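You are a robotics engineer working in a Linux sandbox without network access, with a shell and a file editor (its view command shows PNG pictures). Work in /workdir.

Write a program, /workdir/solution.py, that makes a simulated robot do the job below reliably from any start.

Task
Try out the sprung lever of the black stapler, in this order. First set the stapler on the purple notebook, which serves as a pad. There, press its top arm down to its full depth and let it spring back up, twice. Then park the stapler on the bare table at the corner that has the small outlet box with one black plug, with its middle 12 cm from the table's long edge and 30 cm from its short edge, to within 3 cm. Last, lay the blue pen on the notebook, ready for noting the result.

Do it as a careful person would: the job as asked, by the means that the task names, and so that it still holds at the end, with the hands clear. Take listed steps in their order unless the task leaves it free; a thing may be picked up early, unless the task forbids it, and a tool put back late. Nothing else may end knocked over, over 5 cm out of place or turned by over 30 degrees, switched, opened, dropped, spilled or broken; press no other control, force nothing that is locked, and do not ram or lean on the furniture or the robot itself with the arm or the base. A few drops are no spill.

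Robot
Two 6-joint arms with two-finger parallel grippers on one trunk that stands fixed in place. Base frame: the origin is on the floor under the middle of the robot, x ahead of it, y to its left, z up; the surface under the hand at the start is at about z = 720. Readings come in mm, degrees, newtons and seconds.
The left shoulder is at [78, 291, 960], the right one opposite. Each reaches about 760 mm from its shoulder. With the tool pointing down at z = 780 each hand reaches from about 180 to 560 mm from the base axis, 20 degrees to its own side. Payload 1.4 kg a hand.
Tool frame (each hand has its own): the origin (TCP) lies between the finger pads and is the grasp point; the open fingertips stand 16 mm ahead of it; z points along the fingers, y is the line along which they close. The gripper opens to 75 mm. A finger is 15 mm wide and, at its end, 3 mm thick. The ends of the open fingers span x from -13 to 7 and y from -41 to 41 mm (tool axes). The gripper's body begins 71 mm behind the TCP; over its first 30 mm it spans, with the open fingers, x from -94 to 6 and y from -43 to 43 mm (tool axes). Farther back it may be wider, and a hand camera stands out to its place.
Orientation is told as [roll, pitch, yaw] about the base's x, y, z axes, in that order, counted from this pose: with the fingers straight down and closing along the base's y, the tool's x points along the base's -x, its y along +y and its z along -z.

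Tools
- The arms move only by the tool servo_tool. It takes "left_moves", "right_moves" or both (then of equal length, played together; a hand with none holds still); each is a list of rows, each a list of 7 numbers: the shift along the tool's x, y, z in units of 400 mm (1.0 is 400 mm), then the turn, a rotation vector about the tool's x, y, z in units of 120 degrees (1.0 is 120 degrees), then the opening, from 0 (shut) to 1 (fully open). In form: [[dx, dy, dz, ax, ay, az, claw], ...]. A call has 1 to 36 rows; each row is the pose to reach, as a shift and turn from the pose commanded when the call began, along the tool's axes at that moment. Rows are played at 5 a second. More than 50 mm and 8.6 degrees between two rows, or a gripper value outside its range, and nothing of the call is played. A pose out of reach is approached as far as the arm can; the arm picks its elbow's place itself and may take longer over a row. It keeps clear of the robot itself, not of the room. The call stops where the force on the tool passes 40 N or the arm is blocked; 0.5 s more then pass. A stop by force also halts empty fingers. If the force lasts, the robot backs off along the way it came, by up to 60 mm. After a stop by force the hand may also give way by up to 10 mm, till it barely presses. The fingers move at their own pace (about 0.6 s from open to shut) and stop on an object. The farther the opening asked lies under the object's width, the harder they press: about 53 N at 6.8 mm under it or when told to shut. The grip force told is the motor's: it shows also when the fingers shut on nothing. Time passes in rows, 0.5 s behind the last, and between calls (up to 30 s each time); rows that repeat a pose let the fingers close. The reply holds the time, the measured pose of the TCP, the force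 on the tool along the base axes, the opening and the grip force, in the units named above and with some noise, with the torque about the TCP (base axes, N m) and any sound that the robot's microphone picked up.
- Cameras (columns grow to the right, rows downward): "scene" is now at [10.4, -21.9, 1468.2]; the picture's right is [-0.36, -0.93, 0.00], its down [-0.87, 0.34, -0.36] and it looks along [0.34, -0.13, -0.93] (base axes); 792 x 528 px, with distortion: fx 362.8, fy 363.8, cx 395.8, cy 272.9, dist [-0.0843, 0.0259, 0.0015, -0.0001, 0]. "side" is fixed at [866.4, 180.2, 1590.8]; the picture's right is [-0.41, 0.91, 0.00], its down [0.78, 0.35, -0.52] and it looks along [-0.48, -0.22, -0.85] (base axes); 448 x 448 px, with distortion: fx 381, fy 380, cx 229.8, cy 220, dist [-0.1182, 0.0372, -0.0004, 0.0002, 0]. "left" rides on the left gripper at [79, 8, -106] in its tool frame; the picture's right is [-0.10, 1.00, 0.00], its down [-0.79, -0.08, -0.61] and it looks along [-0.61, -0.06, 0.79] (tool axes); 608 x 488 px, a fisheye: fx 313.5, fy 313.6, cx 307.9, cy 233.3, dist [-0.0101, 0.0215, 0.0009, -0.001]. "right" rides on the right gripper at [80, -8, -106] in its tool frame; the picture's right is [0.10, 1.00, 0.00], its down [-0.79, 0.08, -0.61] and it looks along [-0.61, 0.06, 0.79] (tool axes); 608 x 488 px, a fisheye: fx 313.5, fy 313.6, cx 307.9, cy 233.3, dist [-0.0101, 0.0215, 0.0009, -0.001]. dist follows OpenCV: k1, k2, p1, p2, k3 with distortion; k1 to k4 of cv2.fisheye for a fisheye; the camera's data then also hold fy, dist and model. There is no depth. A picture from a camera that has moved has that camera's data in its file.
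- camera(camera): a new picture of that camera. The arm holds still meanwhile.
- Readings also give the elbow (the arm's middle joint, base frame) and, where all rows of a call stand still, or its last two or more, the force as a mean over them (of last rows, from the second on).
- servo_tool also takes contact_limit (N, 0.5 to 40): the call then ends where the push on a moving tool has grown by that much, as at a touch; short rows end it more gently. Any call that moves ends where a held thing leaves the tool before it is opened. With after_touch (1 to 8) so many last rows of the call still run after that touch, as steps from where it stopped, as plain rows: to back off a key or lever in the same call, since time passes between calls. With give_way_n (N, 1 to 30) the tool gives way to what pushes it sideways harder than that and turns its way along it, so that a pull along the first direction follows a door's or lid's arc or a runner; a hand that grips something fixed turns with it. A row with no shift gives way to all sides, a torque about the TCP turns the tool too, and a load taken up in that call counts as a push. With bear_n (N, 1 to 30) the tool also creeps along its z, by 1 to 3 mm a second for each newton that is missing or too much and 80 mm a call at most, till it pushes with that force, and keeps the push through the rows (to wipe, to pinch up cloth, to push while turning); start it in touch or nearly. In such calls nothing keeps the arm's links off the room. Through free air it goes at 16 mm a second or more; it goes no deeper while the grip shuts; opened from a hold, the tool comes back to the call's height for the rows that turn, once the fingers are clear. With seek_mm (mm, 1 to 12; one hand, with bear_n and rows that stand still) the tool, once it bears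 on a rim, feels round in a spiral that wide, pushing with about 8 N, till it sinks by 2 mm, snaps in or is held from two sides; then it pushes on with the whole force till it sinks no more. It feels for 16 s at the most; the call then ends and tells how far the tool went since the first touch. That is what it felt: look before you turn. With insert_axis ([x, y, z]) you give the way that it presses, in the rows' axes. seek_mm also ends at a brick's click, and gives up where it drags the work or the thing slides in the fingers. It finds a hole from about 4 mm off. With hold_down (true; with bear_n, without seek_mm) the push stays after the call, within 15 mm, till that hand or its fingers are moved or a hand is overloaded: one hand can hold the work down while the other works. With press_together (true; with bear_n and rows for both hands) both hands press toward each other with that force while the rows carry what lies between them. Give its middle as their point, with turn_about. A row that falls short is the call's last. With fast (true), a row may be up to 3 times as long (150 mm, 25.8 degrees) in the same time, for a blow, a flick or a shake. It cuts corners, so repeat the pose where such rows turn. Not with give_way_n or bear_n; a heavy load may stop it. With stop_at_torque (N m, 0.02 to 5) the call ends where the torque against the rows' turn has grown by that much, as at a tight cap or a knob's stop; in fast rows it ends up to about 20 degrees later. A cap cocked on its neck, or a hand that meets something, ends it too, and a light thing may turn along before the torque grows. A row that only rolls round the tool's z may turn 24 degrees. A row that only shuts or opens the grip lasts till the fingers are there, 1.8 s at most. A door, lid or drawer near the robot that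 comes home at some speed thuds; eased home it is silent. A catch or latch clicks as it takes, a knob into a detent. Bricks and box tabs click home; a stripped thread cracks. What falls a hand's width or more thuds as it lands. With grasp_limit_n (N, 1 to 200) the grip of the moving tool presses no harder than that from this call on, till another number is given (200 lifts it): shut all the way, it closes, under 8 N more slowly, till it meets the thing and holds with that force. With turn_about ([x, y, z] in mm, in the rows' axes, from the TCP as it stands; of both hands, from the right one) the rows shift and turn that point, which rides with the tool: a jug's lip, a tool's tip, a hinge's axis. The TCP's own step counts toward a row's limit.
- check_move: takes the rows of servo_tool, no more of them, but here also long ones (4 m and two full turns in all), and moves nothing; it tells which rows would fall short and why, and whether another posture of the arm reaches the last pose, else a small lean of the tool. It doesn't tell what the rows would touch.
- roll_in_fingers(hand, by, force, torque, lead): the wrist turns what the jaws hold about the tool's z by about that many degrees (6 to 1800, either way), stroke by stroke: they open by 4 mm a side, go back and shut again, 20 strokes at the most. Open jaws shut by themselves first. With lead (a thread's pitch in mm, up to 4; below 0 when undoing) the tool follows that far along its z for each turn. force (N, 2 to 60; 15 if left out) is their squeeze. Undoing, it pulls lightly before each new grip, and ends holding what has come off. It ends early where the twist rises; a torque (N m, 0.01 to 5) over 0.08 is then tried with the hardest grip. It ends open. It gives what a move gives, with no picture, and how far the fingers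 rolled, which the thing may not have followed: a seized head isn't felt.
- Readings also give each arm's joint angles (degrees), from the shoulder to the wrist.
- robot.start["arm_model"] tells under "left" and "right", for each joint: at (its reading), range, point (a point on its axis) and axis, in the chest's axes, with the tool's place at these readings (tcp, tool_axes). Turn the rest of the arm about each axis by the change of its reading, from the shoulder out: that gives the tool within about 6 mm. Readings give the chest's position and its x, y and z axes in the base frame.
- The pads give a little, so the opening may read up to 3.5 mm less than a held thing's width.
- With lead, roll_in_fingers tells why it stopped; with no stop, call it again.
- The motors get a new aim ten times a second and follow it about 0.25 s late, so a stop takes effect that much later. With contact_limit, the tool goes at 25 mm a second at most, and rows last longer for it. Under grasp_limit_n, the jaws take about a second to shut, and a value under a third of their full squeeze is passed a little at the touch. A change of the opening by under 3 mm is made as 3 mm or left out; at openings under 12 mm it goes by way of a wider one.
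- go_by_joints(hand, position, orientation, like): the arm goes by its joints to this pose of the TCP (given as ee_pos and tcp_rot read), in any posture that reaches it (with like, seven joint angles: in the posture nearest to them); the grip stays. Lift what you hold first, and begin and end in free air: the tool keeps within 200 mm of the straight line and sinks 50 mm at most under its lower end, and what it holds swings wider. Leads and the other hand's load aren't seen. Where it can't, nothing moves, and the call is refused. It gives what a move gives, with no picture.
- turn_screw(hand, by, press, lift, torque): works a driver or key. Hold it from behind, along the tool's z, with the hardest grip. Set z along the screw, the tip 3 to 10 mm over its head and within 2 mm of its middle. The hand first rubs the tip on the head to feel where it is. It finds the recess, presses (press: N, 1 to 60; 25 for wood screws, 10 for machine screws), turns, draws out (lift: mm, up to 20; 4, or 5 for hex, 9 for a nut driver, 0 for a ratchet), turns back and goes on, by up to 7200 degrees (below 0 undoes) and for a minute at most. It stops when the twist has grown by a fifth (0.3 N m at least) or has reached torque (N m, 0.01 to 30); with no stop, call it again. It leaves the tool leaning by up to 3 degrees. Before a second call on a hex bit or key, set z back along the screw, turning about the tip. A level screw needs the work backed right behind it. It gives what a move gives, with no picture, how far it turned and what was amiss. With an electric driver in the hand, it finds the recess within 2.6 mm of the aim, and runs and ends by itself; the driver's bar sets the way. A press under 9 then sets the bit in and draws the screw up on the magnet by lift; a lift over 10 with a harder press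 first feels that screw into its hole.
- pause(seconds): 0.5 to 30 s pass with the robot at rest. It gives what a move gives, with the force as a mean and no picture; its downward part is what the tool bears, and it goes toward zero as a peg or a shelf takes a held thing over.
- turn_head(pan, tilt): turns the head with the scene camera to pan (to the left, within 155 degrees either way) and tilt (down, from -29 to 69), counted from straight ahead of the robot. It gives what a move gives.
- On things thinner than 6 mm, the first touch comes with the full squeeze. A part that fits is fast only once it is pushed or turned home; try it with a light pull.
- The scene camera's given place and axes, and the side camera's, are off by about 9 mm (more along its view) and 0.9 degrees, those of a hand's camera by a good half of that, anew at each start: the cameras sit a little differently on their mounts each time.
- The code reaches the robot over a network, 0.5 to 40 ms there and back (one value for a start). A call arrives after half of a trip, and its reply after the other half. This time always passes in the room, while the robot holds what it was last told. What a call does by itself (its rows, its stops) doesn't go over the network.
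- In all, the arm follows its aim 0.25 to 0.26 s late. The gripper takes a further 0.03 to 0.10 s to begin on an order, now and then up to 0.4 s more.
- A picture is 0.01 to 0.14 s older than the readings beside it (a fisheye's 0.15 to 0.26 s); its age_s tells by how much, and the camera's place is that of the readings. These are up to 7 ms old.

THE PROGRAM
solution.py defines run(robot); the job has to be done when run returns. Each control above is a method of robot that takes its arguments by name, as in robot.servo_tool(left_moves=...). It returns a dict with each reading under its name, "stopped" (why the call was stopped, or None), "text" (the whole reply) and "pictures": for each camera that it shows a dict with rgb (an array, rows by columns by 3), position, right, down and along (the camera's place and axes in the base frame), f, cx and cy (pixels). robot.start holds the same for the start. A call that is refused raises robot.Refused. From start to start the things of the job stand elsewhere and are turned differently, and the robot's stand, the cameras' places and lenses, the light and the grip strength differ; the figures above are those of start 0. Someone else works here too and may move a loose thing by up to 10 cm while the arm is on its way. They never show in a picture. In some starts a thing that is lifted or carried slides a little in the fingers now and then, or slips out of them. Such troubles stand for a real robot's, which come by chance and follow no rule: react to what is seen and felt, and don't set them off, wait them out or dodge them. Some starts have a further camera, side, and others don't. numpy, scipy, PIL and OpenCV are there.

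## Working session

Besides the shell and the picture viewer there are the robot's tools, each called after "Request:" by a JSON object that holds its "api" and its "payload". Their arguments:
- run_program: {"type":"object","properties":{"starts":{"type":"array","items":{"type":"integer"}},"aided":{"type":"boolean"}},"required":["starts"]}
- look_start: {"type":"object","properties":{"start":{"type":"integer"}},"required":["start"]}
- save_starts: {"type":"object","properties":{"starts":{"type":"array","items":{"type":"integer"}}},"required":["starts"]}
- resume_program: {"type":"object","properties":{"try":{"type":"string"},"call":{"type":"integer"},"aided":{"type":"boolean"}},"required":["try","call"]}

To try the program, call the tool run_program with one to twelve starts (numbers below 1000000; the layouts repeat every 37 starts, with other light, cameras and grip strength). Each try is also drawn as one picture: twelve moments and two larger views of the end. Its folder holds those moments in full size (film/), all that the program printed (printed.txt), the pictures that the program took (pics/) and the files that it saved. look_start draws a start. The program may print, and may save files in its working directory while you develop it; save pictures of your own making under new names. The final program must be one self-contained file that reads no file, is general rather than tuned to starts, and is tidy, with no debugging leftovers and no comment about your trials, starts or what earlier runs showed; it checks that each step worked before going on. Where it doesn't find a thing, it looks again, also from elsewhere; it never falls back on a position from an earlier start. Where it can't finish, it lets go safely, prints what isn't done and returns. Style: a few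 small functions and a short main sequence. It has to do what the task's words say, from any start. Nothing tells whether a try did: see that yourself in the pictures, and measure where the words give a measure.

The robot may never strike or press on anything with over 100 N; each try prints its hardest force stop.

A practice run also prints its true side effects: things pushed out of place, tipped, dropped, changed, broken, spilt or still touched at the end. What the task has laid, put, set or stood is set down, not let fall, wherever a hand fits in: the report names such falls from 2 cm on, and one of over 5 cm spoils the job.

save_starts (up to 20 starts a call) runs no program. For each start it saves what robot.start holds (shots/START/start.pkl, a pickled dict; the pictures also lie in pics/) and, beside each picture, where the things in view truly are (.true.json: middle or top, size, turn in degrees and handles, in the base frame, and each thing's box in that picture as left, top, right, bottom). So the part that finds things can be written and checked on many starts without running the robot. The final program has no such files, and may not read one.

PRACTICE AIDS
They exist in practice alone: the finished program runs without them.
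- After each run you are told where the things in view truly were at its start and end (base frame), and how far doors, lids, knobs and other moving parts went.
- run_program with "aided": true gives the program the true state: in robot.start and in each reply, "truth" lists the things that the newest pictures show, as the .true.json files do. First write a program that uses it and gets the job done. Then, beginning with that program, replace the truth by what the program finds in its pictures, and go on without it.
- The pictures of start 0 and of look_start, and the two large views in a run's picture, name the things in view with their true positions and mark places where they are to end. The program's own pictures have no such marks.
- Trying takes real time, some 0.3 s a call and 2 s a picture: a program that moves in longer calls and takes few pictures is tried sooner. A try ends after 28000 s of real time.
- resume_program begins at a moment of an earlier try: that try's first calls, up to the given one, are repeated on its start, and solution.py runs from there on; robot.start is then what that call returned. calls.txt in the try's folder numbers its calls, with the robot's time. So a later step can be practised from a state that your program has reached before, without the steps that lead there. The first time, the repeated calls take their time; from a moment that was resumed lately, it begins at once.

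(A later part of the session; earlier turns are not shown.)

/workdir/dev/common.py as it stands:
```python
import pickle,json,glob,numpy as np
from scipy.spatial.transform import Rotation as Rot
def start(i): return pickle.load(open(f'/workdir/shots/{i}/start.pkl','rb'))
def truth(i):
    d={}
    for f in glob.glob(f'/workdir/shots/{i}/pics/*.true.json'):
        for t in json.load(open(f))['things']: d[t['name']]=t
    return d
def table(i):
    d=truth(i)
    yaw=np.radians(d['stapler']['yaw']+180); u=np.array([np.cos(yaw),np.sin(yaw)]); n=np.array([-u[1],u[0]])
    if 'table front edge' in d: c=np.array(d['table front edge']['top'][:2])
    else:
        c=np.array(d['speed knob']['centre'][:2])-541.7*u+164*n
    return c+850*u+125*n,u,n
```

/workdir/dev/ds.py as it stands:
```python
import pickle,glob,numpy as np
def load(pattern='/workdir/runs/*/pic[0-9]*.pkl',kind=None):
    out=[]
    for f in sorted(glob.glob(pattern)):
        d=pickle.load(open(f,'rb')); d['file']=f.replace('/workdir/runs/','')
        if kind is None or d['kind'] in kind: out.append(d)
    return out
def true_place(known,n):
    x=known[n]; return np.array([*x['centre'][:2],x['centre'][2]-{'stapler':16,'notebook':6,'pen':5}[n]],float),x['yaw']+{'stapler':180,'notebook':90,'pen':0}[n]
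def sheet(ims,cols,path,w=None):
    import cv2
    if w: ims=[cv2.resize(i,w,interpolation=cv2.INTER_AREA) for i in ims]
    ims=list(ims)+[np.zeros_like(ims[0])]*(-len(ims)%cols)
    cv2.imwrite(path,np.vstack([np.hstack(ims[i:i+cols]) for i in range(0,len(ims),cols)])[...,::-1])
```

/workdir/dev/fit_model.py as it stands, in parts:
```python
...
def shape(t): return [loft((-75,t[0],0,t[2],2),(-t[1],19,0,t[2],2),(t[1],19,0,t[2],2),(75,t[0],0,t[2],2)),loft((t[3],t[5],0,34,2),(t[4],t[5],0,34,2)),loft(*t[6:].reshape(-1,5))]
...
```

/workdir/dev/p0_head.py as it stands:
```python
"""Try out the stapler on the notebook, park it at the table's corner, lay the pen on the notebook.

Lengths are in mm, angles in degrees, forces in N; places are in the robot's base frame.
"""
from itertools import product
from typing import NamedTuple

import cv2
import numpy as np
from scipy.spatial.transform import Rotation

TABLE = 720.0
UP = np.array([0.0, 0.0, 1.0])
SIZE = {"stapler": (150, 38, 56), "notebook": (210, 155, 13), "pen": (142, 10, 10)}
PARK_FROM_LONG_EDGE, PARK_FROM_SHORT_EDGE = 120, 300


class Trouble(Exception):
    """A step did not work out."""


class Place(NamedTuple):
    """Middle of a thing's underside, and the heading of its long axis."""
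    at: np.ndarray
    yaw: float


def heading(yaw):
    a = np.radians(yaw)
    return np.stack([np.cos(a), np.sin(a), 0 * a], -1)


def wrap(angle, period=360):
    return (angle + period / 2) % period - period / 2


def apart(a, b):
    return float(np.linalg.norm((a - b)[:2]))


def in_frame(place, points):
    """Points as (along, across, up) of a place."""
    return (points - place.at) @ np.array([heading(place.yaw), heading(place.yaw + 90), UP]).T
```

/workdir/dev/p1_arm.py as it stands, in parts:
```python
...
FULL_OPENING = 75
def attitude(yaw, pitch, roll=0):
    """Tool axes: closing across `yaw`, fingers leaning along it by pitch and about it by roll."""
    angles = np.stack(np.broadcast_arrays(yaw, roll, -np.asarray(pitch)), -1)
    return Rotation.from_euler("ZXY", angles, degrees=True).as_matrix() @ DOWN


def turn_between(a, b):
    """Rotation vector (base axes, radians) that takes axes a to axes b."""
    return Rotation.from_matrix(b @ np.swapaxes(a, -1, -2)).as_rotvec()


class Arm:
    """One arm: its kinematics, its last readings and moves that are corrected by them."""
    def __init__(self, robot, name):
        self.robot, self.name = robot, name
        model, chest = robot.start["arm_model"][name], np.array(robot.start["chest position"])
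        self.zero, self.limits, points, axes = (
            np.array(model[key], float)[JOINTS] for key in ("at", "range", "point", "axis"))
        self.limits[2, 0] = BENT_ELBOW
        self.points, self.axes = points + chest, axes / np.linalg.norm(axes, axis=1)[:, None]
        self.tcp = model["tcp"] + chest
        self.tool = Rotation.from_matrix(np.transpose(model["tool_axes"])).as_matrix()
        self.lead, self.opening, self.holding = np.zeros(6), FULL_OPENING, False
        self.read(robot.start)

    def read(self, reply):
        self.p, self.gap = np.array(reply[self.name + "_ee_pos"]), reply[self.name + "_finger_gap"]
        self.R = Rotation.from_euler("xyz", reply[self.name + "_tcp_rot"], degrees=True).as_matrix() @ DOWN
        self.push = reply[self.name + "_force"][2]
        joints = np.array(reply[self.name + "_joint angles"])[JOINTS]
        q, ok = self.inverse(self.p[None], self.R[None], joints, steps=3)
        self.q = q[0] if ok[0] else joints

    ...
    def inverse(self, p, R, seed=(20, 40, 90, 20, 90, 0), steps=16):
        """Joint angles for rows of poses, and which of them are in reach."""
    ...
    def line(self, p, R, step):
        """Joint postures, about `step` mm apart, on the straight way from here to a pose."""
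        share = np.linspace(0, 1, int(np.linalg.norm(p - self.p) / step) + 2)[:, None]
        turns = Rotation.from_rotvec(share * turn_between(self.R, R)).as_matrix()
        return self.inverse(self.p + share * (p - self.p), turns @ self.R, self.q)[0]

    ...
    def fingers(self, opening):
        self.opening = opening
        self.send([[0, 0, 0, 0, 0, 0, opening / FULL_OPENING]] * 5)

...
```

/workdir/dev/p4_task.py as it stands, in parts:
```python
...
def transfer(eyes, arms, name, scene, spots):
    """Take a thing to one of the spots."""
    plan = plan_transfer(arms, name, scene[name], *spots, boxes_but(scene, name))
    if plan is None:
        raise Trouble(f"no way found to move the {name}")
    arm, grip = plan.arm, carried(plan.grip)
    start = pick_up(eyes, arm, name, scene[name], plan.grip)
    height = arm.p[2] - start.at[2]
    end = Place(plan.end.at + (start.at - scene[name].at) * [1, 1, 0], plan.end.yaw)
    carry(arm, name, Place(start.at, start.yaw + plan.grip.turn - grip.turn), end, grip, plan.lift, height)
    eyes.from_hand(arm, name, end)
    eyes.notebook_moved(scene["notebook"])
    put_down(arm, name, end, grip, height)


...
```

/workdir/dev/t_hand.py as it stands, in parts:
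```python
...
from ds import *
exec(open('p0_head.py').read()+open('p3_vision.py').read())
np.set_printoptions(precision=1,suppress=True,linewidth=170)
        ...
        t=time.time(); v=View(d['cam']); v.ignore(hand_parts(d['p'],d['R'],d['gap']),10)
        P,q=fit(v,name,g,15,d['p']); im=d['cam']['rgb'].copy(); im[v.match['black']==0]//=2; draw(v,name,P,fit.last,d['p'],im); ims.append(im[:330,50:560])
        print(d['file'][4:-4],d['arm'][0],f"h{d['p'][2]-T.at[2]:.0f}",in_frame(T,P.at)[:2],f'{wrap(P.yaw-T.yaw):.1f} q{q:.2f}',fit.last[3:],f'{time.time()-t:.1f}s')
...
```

```bash
cd /workdir/dev; sed -i "s/P,q=fit(v,name,g,15,d\['p'\])/q,P=fit(v,name,g,15,d['p'])/; s/exec(open('p0_head.py').read()+open('p3_vision.py').read())/exec(open('p0_head.py').read()+open('p1_arm.py').read()+open('p2_plan.py').read()+open('p3_vision.py').read())/" t_hand.py; python3 t_hand.py pen 70 80 | cut -c1-70 | paste - - ; python3 t_hand.py stapler 50 70; cp ../tmp/a.png ../tmp/b.png; python3 t_hand.py pen 30 50; python3 - <<'E'
import cv2,numpy as np
a,b=cv2.imread('/workdir/tmp/a.png'),cv2.imread('/workdir/tmp/b.png'); cv2.imwrite('/workdir/tmp/a.png',np.vstack([b[:516],a[:774]]))
E
```

```text
start0/pic24 l h87 [-8.8  5.6] 1.3 q0.84 [ 0.1 -2.4 -4.3] 0.3s	start0/pic25 l h42 [0.4 7.5] 0.8 q0.82 [-0.2 -2.7 -1.5] 0.3s
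start10/pic21 l h83 [-8.2  0.7] -1.7 q0.86 [-0.4 -5.9 -7.2] 0.3s	start10/pic22 l h42 [-3.3 -2.1] -3.9 q0.89 [-3.1 -4.8 -3.2] 0.4s
start10/pic24 l h87 [-8.  -1.5] -1.9 q0.83 [-0.6 -6.4 -4.9] 0.3s	start10/pic25 l h43 [-7.2 -3.2] -1.5 q0.85 [-0.2 -4.4 -8.1] 0.3s
start10/pic30 r h88 [ 53.5 -26.2] -12.4 q0.12 [  1.8 -11.1  58.6] 0.4s	start10/pic31 r h42 [-3.2  3.3] -0.5 q0.73 [-1.9 -0.2  4.3] 0.3s
start11/pic20 l h86 [-15.    5.7] 0.8 q0.77 [-1.4  1.1  1.6] 0.3s	start11/pic21 l h41 [-11.1   3.8] 1.4 q0.59 [0.6 4.4 5. ] 0.3s
start11/pic26 r h87 [-12.7   6.5] 3.3 q0.82 [ 1.   1.6 -4. ] 0.3s	start11/pic27 r h45 [-13.9  11.8] 4.6 q0.84 [-0.3  0.4 -6.6] 0.3s
start23/pic21 l h89 [15.5  9.4] -0.5 q0.80 [-0.6 -1.5 -5.6] 0.4s	start23/pic22 l h47 [13.8  5.1] -2.6 q0.79 [ 2.2 -0.5 -5.8] 0.4s
start23/pic25 l h92 [9.3 0.7] 1.5 q0.88 [-0.9  0.6  0.9] 0.4s	start23/pic26 l h44 [11.1 -1.5] 0.8 q0.79 [-0.5 -0.   2.9] 0.5s
start23/pic29 l h85 [8.6 0.8] 1.2 q0.82 [-0.3 -0.7  2.5] 0.4s	start23/pic30 l h44 [ 6.2 -6.7] -1.8 q0.63 [1.8 0.2 4.7] 0.4s
start4/pic21 l h87 [ 9.6 -2.6] -2.0 q0.84 [-0.7 -0.6  1. ] 0.4s	start4/pic22 l h42 [ 4.7 -3.9] -2.2 q0.86 [-1.6 -1.5  4.9] 0.4s
start6/pic21 l h90 [ 4.9 -1.8] -1.1 q0.88 [ 1.  -2.9 -1.8] 0.4s	start6/pic22 l h40 [0.1 0. ] -1.4 q0.91 [ 1.2 -3.8 -0.3] 0.4s
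start9/pic21 l h87 [-1.3 -6.5] -2.5 q0.86 [ 1.8 -1.3 -0.1] 0.4s	start9/pic22 l h43 [-2.2 -3.1] -2.4 q0.87 [ 3.2 -2.3  0.4] 0.4s
start9/pic25 l h87 [-2.2 -5.3] -2.7 q0.86 [ 2.4 -0.8 -0.4] 0.4s	start9/pic26 l h42 [-4.5 -5.2] -2.7 q0.87 [ 2.  -2.4 -0. ] 0.4s
start0/pic06 r h33 [-1.1 11.8] -2.3 q0.70 [-2.3 -0.5  7.8] 0.3s
start0/pic20 r h36 [-0.9 10.4] -2.3 q0.75 [-0.5 -1.2  5.9] 0.4s
start10/pic03 r h36 [-0.9 -7.1] -1.0 q0.59 [ 0.1 -2.9  0.4] 0.3s
start10/pic17 r h35 [-0.5 -2.1] -1.5 q0.82 [-0.  -2.9 -2.5] 0.3s
start11/pic05 r h39 [15.2  1.7] 4.5 q0.78 [ 0.7  2.4 -7. ] 0.3s
start23/pic03 r h34 [11.5  7.2] -0.9 q0.68 [-0.   1.8 13.4] 0.4s
start23/pic17 r h35 [10.2  1.9] -0.3 q0.73 [-0.3  2.6  7.6] 0.3s
start4/pic03 r h36 [-12.1   2.8] 5.8 q0.49 [ 3.4 -5.7  7.1] 0.3s
start4/pic17 r h35 [-1.6  3.1] 0.7 q0.81 [1.6 1.1 0.7] 0.2s
start6/pic03 l h34 [ 0.4 -1.5] -0.9 q0.64 [-3.3 -2.1  1.2] 0.2s
start6/pic17 l h36 [ 2.7 -1.4] -1.2 q0.69 [-3.3  0.1  4.2] 0.2s
start9/pic03 r h39 [7.6 8.5] 1.1 q0.74 [-0.3 -0.1  5.3] 0.2s
start9/pic17 r h34 [7.1 4.3] 0.6 q0.77 [0.  0.9 3.4] 0.2s
start0/pic26 l h15 [6.9 9.1] -0.0 q0.52 [-0.1 -2.  -0.7] 0.3s
start10/pic26 l h12 [-7.5 -3.5] -1.7 q0.82 [-0.1 -3.6 -7.6] 0.3s
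start10/pic32 r h34 [-4.4  3.2] -0.9 q0.77 [-1.6 -0.8  2.5] 0.3s
start11/pic22 l h21 [-0.6  6.3] -3.2 q0.38 [ 0.5 13.8  5.9] 0.3s
start11/pic28 r h18 [-14.2  11.6] 4.7 q0.80 [ 0.7  0.3 -6.8] 0.3s
start23/pic23 l h28 [16.9  7.8] -1.3 q0.57 [ 0.9 -0.6 -7. ] 0.3s
start23/pic27 l h28 [ 7.9 -4. ] 1.4 q0.60 [-0.2  0.2  2.3] 0.4s
start23/pic31 l h28 [ 2.8 -4. ] 2.3 q0.34 [-1.5 -0.5  4.2] 0.3s
start4/pic23 l h21 [ 1.8 -4.1] -2.1 q0.82 [-1.5 -1.2  4.1] 0.4s
start6/pic23 l h14 [-2.5  0.9] -1.3 q0.89 [ 1.4 -3.8  0.3] 0.4s
start9/pic23 l h17 [-5.6 -3.3] -2.4 q0.83 [ 2.6 -2.1  1. ] 0.4s
start9/pic27 l h17 [-6.8 -4.1] -2.6 q0.84 [ 2.8 -2.3  0.8] 0.4s
```

View /workdir/tmp/a.png

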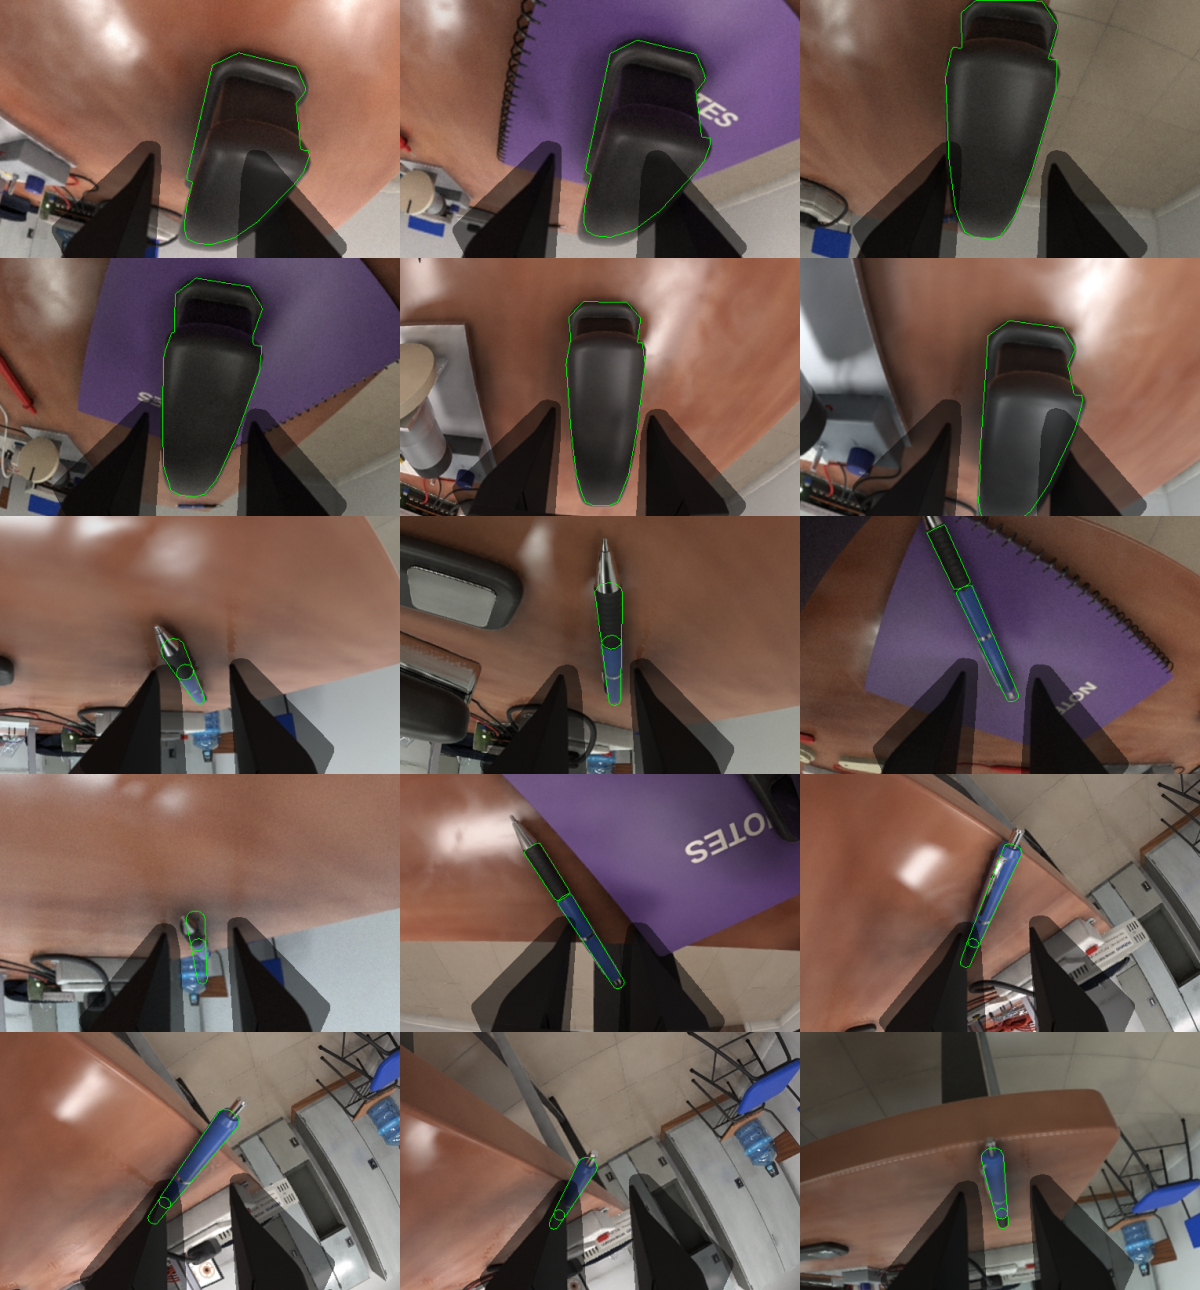

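```bash
cd /workdir/dev; cp p2_plan.py p2_old.py; cp p4_task.py p4_old.py; cat > p0_head.py <<'E'
"""Try out the stapler on the notebook, park it at the table's corner, lay the pen on the notebook.

The head's camera surveys the table before every step and so also checks the step before it; a
hand's camera guides the last stretch. Lengths are in mm, angles in degrees, forces in N, and
places are in the robot's base frame.
"""
from collections import Counter
from itertools import product
from typing import NamedTuple

import cv2
import numpy as np
from scipy.spatial.transform import Rotation

TABLE = 720.0
UP = np.array([0.0, 0.0, 1.0])
SIZE = {"notebook": (210, 155, 13), "stapler": (150, 38, 56), "pen": (142, 10, 10)}
PARK_FROM_SHORT_EDGE, PARK_FROM_LONG_EDGE = 300, 120


class Trouble(Exception):
    """A step did not work out."""


class Moved(Trouble):
    """A thing is not where it was expected."""


class Place(NamedTuple):
    """Middle of a thing's underside, and the heading of its long axis; also arrays of them."""
    at: np.ndarray
    yaw: float


class Corner(NamedTuple):
    """The table's corner, with the directions along its long edge and into the table."""
    at: np.ndarray
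    along: np.ndarray
    inward: np.ndarray

    def parking(self):
        return self.at + PARK_FROM_SHORT_EDGE * self.along + PARK_FROM_LONG_EDGE * self.inward

    def distances(self, points):
        """Distances of points from the short and from the long edge."""
        return (points - self.at) @ np.array([self.along, self.inward]).T


def heading(yaw):
    a = np.radians(yaw)
    return np.stack([np.cos(a), np.sin(a), 0 * a], -1)


def wrap(angle, period=360):
    return (angle + period / 2) % period - period / 2


def apart(a, b):
    return np.linalg.norm((a - b)[..., :2], axis=-1)


def in_frame(place, points):
    """Points as (along, across, up) of a place."""
    return (points - place.at) @ np.array([heading(place.yaw), heading(place.yaw + 90), UP]).T


def placed(place, points):
    """Points that are given as (along, across, up) of a place, or of each of many."""
    axes = np.stack(np.broadcast_arrays(heading(place.yaw), heading(place.yaw + 90), UP), -2)
    return place.at[..., None, :] + points @ axes


def outline(name, place):
    """Points round a thing's underside."""
    length, width, _ = SIZE[name]
    return placed(place, np.array(list(product(np.linspace(-length, length, 7), (-width, width), [0]))) / 2)


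def margin_on(notebook, points):
    """How far points lie inside the notebook's edges."""
    return (np.array(SIZE["notebook"][:2]) / 2 - np.abs(in_frame(notebook, points))[..., :2]).min(-1)


E
cat > p2_plan.py <<'E'
# ---------------------------------------------------------------- planning

GRIP_HEIGHT = {"stapler": 36, "pen": 17}     # of the TCP over what the thing lies on
ROBOT_PLATE = (Place(np.array([37.0, 0, 790]), 0.0), (274, 850, 150))
TABLE_TOP = (Place(np.array([0.0, 0, TABLE - 100]), 0.0), (4000, 4000, 100))


class Grip(NamedTuple):
    """How a hand meets a thing: its turn from the thing's heading, its lean, and where along it."""
    turn: float
    pitch: float
    roll: float
    along: float

    def squared(self):
        """The grip once the shutting fingers have turned the thing into line."""
        return self._replace(turn=180 * np.round(self.turn / 180), roll=0.0)


class Plan(NamedTuple):
    arm: Arm
    grip: Grip
    end: Place
    lift: float


def opening_for(name, grip):
    return 62 + 0 * grip.turn if name == "stapler" else 38 + 0.45 * np.abs(wrap(grip.turn, 180))


def hand_pose(place, grip, height):
    """TCP place and tool axes for a grip (or for arrays of grips or of places)."""
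    p = place.at + np.asarray(grip.along)[..., None] * heading(place.yaw) + height * UP
    R = attitude(place.yaw + grip.turn, grip.pitch, grip.roll)
    return np.broadcast_to(p, R.shape[:-1]), R


def lookout(p, R):
    """The pose from which the hand's camera sees the whole of a thing that is to be gripped at p."""
    back = np.cross(UP, R[..., 1])
    return p + 70 * UP + 55 * back / np.linalg.norm(back, axis=-1, keepdims=True), R


def hand_balls(opening):
    """Balls (x, y, z, radius in tool axes) that cover the camera, wrist, body and fingers."""
    balls = [(80, 0, -110, 19), (40, 0, -110, 10), (-44, 0, -130, 35), (-44, 0, -175, 40), (-44, 0, -240, 45)]
    for s in (-1, 1):
        y = opening / 2
        balls += [(-5, 32 * s, -85, 15), (-82, 32 * s, -85, 15), (-6, (y + 16) * s, -52, 13),
                  (-55, (y + 12) * s, -55, 14), (-8, (y + 7) * s, -22, 9), (-3, (y + 2) * s, 6, 5)]
    return np.array(balls, float)


def clearance(points, radii, boxes):
    """Least distance from each row of balls to the boxes."""
    gaps = [np.full(points.shape[:-2], 500.0)]
    for place, size in boxes:
        outside = np.abs(in_frame(place, points) - [0, 0, size[2] / 2]) - np.array(size) / 2
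        gaps.append((np.linalg.norm(np.maximum(outside, 0), axis=-1) - radii).min(-1))
    return np.min(gaps, 0)


def strain(arm, p, R, boxes, opening):
    """Cost of poses: high near a joint's end or an obstacle, infinite beyond."""
    q, ok = arm.inverse(p, R)
    slack = np.minimum(q - arm.limits[:, 0], arm.limits[:, 1] - q)
    balls = hand_balls(opening)
    points = p[:, None] + balls[:, :3] @ np.swapaxes(R, 1, 2)
    room = clearance(points, balls[:, 3], [ROBOT_PLATE, *boxes])
    above = clearance(points[:, :5], balls[:5, 3], [TABLE_TOP])
    cost = 6 * np.exp(-slack / 12).sum(1) + 8 * np.exp(-room / 10) + 4 * np.exp(-above / 12)
    return np.where(ok & (slack.min(1) > 3) & (room > 0) & (above > 0), cost, np.inf)


def approach_cost(arm, name, place, grips, boxes):
    """Cost of looking at a thing and coming down on it; higher for attitudes that have failed before."""
    p, R = hand_pose(place, grips, GRIP_HEIGHT[name])
    cost = strain(arm, p, R, boxes, np.median(opening_for(name, grips)))
    fit = np.isfinite(cost)
    if fit.any():
        cost[fit] += strain(arm, *lookout(p[fit], R[fit]), boxes, FULL_OPENING) / 2
    return cost + sum(2.5 * np.exp(-np.linalg.norm(turn_between(R, failed), axis=1) / 0.25) for failed in arm.failed)


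def grip_choices(name):
    """Grips worth trying on a thing, and how much worse each is than the ideal one."""
    if name == "stapler":
        skews, rolls, alongs = (0, -10, 10, -20, 20), (0, -8, 8), (-30, -18, -5, 8)
    else:
        skews, rolls, alongs = np.arange(-60, 61, 12), (0, -7, 7, -14, 14), (-36, -18, 0, 18, 36)
    side, skew, pitch, roll, along = np.array(
        list(product((0, 180), skews, (3, 10, 18, 25, 31, 36, 41, 46), rolls, alongs)), float).T
    cost = (skew / 22) ** 2 + (roll / 7) ** 2 + ((pitch - 22) / 16) ** 2 + (along / 24) ** 2
    if name == "stapler":
        cost += np.abs(skew) / 4 + np.abs(roll) / 2 + side / 360
    return Grip(side + skew, pitch, roll, along), cost


def route(start, end, lift):
    """Places of a thing on its way, `lift` over the table; it turns mostly in mid-way."""
    share = np.linspace(0, 1, int(apart(start.at, end.at) / 30 + abs(wrap(end.yaw - start.yaw)) / 20) + 3)
    at = start.at + share[:, None] * (end.at - start.at)
    at[:, 2] = TABLE + lift
    return Place(at, start.yaw + share ** 2 * (3 - 2 * share) * wrap(end.yaw - start.yaw))


def carrying_poses(name, start, end, grip, lift):
    """The thing's places and the hand's poses along the route, the hand levelling out as it goes."""
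    square = grip.squared()
    pivot = start.at + grip.along * heading(start.yaw)
    yaw = start.yaw + grip.turn - square.turn
    way = route(Place(pivot - grip.along * heading(yaw), yaw), end, lift)
    return way, hand_pose(way, square._replace(roll=np.linspace(grip.roll, 0, len(way.yaw))), GRIP_HEIGHT[name])


def least_lift(arm, name, start, end, grip, boxes):
    """The lowest height at which the thing and the hand pass everything, or None."""
    for lift in (32, 50, 80, 110):
        way, poses = carrying_poses(name, start, end, grip, lift)
        if clearance(outline(name, way), 0, boxes).min() > 16:
            if np.isfinite(strain(arm, *poses, boxes, SIZE[name][1])).all():
                return lift
    return None


def plan_transfer(arms, name, start, spots, spot_cost, boxes):
    """The easiest hand, grip and spot with which to take a thing from `start` to one of `spots`, or None."""
    grips, grip_cost = grip_choices(name)
    options = []
    for arm in arms if len(spot_cost) else []:
        cost, tried = grip_cost + approach_cost(arm, name, start, grips, boxes), set()
        for i in np.argsort(cost)[:min(300, np.isfinite(cost).sum())]:
            grip = Grip(*(field[i] for field in grips))
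            if grip.squared() not in tried:
                tried.add(grip.squared())
                poses = hand_pose(spots, grip.squared(), GRIP_HEIGHT[name])
                total = cost[i] + spot_cost + np.abs(wrap(spots.yaw - start.yaw)) / 90 + strain(arm, *poses, boxes, 50)
                options += [(total[k], arm, grip, k) for k in np.argsort(total)[:3] if np.isfinite(total[k])]
    for _, arm, grip, k in sorted(options, key=lambda option: option[0])[:60]:
        end = Place(spots.at[k], spots.yaw[k])
        lift = least_lift(arm, name, start, end, grip, boxes)
        if lift:
            return Plan(arm, grip, end, lift)
    return None


def spots_round(middle, offsets):
    """Places at every heading, at `middle` and at these distances from it; and those distances."""
    shifts = np.array([d * heading(a) for d in offsets for a in np.arange(0, 360, 45 if d else 360)])
    yaws = np.arange(-180.0, 180, 12)
    shifts = np.repeat(shifts, len(yaws), 0)
    return Place(middle + shifts, np.resize(yaws, len(shifts))), np.linalg.norm(shifts, axis=1)


def best_spots(name, spots, cost, corner):
    """The cheapest of the spots, counting against them how near they come to the table's edges."""
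    cost = cost + 3 * np.exp(-corner.distances(outline(name, spots)).min((1, 2)) / 15)
    best = [k for k in np.argsort(cost)[:180] if np.isfinite(cost[k])]
    return Place(spots.at[best], spots.yaw[best]), cost[best]


def spots_on_notebook(name, notebook, corner):
    spots, off = spots_round(notebook.at + SIZE["notebook"][2] * UP, (0, 20))
    margin = margin_on(notebook, outline(name, spots)).min(1)
    return best_spots(name, spots, np.where(margin > -8, off / 20 + 3 * np.exp(-margin / 12), np.inf), corner)


def spots_on_table(name, middle, offsets, corner, boxes):
    spots, off = spots_round(middle, offsets)
    room = clearance(outline(name, spots), 0, boxes)
    askew = np.abs(heading(spots.yaw) @ corner.inward)
    cost = 2.5 * off / max(offsets) + askew + 6 * np.exp(-room / 25)
    return best_spots(name, spots, np.where(room > 8, cost, np.inf), corner)


E
cat > t_plan.py <<'E'
import sys,time,types
from common import start,truth,table
exec(open('p0_head.py').read()+open('p1_arm.py').read()+open('p2_plan.py').read())
np.set_printoptions(precision=0,suppress=True,linewidth=160)
def world(i):
    d=truth(i);C,u,n=table(i)
    W={k:Place(np.array([*d[k]['centre'][:2],720.]),d[k]['yaw']+o) for k,o in (('stapler',180),('notebook',90),('pen',0))}
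    return W,Corner(np.r_[C,720],-np.r_[u,0],-np.r_[n,0])
def show(p,W,name):
    if p is None: return 'NONE'
    q=p.arm.inverse(*[a[None] for a in hand_pose(W[name],p.grip,GRIP_HEIGHT[name])])[0][0]
    return f"{p.arm.name[0]} {','.join(str(int(x)) for x in p.grip)} e{q[2]:.0f} y{p.end.yaw:.0f} l{p.lift}"
if __name__=='__main__':
  for i in range(27):
    rb=types.SimpleNamespace(start=start(i)); arms=[Arm(rb,'left'),Arm(rb,'right')]
    W,co=world(i); t=time.time()
    bx=lambda n:[(W[k],SIZE[k]) for k in W if k!=n]
    a=plan_transfer(arms,'stapler',W['stapler'],*spots_on_notebook('stapler',W['notebook'],co),bx('stapler')); s=show(a,W,'stapler')
    if a: W['stapler']=a.end
    b=plan_transfer(arms,'stapler',W['stapler'],*spots_on_table('stapler',co.parking(),(0,10),co,bx('stapler')),bx('stapler')); s+=' | '+show(b,W,'stapler')
    if b: W['stapler']=b.end
    c=plan_transfer(arms,'pen',W['pen'],*spots_on_notebook('pen',W['notebook'],co),bx('pen')); s+=' | '+show(c,W,'pen')
    print(i,s,f'{time.time()-t:.0f}s',flush=True)
E
sed -i 's/self.lead, self.opening, self.holding = np.zeros(6), FULL_OPENING, False/self.lead, self.opening, self.holding, self.failed = np.zeros(6), FULL_OPENING, False, []/' p1_arm.py; python3 t_plan.py
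```

```text
0 r 0,41,0,-18 e48 y60 l32 | r 0,36,0,-5 e151 y36 l32 | l 168,41,0,18 e42 y72 l80 2s
1 r 0,18,0,8 e56 y48 l32 | l 180,36,0,8 e54 y108 l32 | l -12,41,0,-18 e55 y-108 l80 3s
2 r 0,18,0,8 e75 y48 l32 | r 10,18,0,8 e148 y48 l32 | l 180,36,0,36 e81 y84 l80 2s
3 r 0,36,0,-5 e52 y84 l32 | l 180,25,0,8 e87 y168 l32 | l 168,31,0,0 e59 y168 l80 3s
4 r 0,25,0,-5 e65 y60 l32 | l 180,31,0,8 e64 y120 l32 | l 12,36,0,-18 e49 y-108 l80 2s
5 r 0,18,0,-5 e73 y72 l32 | l 180,41,0,8 e52 y84 l32 | l 12,36,0,0 e75 y-84 l80 3s
6 l 180,18,0,-5 e129 y60 l32 | l 180,18,0,-5 e100 y108 l32 | l -12,25,0,0 e131 y24 l80 3s
7 r 0,25,0,-5 e62 y48 l32 | r 0,25,0,-18 e151 y48 l32 | l 192,41,0,18 e66 y108 l80 3s
8 r 0,25,0,-5 e73 y108 l32 | l 180,25,0,-5 e71 y108 l32 | l -12,36,-7,0 e54 y-60 l80 4s
9 r 0,25,0,-18 e56 y48 l32 | r 0,36,0,-5 e143 y48 l32 | l 0,25,0,0 e86 y12 l80 3s
10 r 0,25,0,8 e64 y48 l32 | l 180,31,0,8 e57 y96 l32 | l 180,31,0,0 e79 y72 l80 3s
11 r 0,18,0,8 e63 y24 l32 | r 20,25,0,8 e147 y36 l32 | l 168,46,0,36 e39 y120 l80 2s
12 r 0,18,0,-5 e95 y-36 l32 | r 0,18,0,8 e139 y-24 l32 | l 0,36,0,0 e78 y-60 l80 4s
13 r 0,25,0,-5 e63 y-48 l32 | r 0,18,0,8 e144 y36 l32 | l 12,41,0,-18 e56 y-60 l80 2s
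14 r 0,25,0,-5 e79 y48 l32 | l 180,31,0,-5 e64 y96 l32 | l 180,31,0,0 e74 y84 l80 3s
15 r 0,25,0,-5 e81 y48 l32 | l 180,25,0,8 e70 y132 l32 | l -24,36,-7,18 e42 y24 l80 3s
16 r 0,25,0,-5 e77 y96 l32 | l 180,25,0,-5 e76 y132 l32 | l 168,31,0,0 e64 y108 l80 4s
17 r 0,18,0,-5 e72 y48 l32 | l 180,31,0,-5 e54 y84 l32 | l 0,31,0,0 e83 y-96 l80 3s
18 r 0,25,0,-5 e68 y60 l32 | l 180,25,0,-5 e84 y96 l32 | l 204,36,7,0 e53 y96 l80 4s
19 r 0,18,0,8 e79 y-72 l32 | r 0,18,0,8 e153 y12 l32 | l 24,36,0,0 e59 y-72 l80 4s
20 r 0,41,0,-18 e51 y48 l32 | r 0,36,0,-5 e138 y48 l32 | l -12,31,0,0 e56 y24 l80 4s
21 r 0,36,0,-5 e51 y-36 l32 | l -10,25,0,8 e74 y-36 l32 | l 0,31,0,0 e59 y-24 l80 2s
22 r 0,25,0,-5 e75 y48 l32 | r 0,31,0,-5 e140 y48 l32 | l 12,41,0,-18 e47 y-96 l80 3s
23 r 0,31,0,-5 e69 y96 l32 | l 180,31,0,8 e77 y96 l32 | l 48,46,7,18 e35 y-84 l80 3s
24 r 0,41,0,-18 e46 y84 l32 | r 0,25,0,-5 e136 y48 l32 | l -12,36,0,0 e57 y-60 l80 3s
25 r 0,31,0,-5 e66 y36 l32 | r 0,41,0,8 e154 y36 l32 | l 168,41,-7,18 e47 y144 l80 3s
26 r 0,10,0,8 e68 y60 l32 | l 180,31,0,8 e70 y120 l32 | l 168,31,0,0 e71 y72 l80 3s
```

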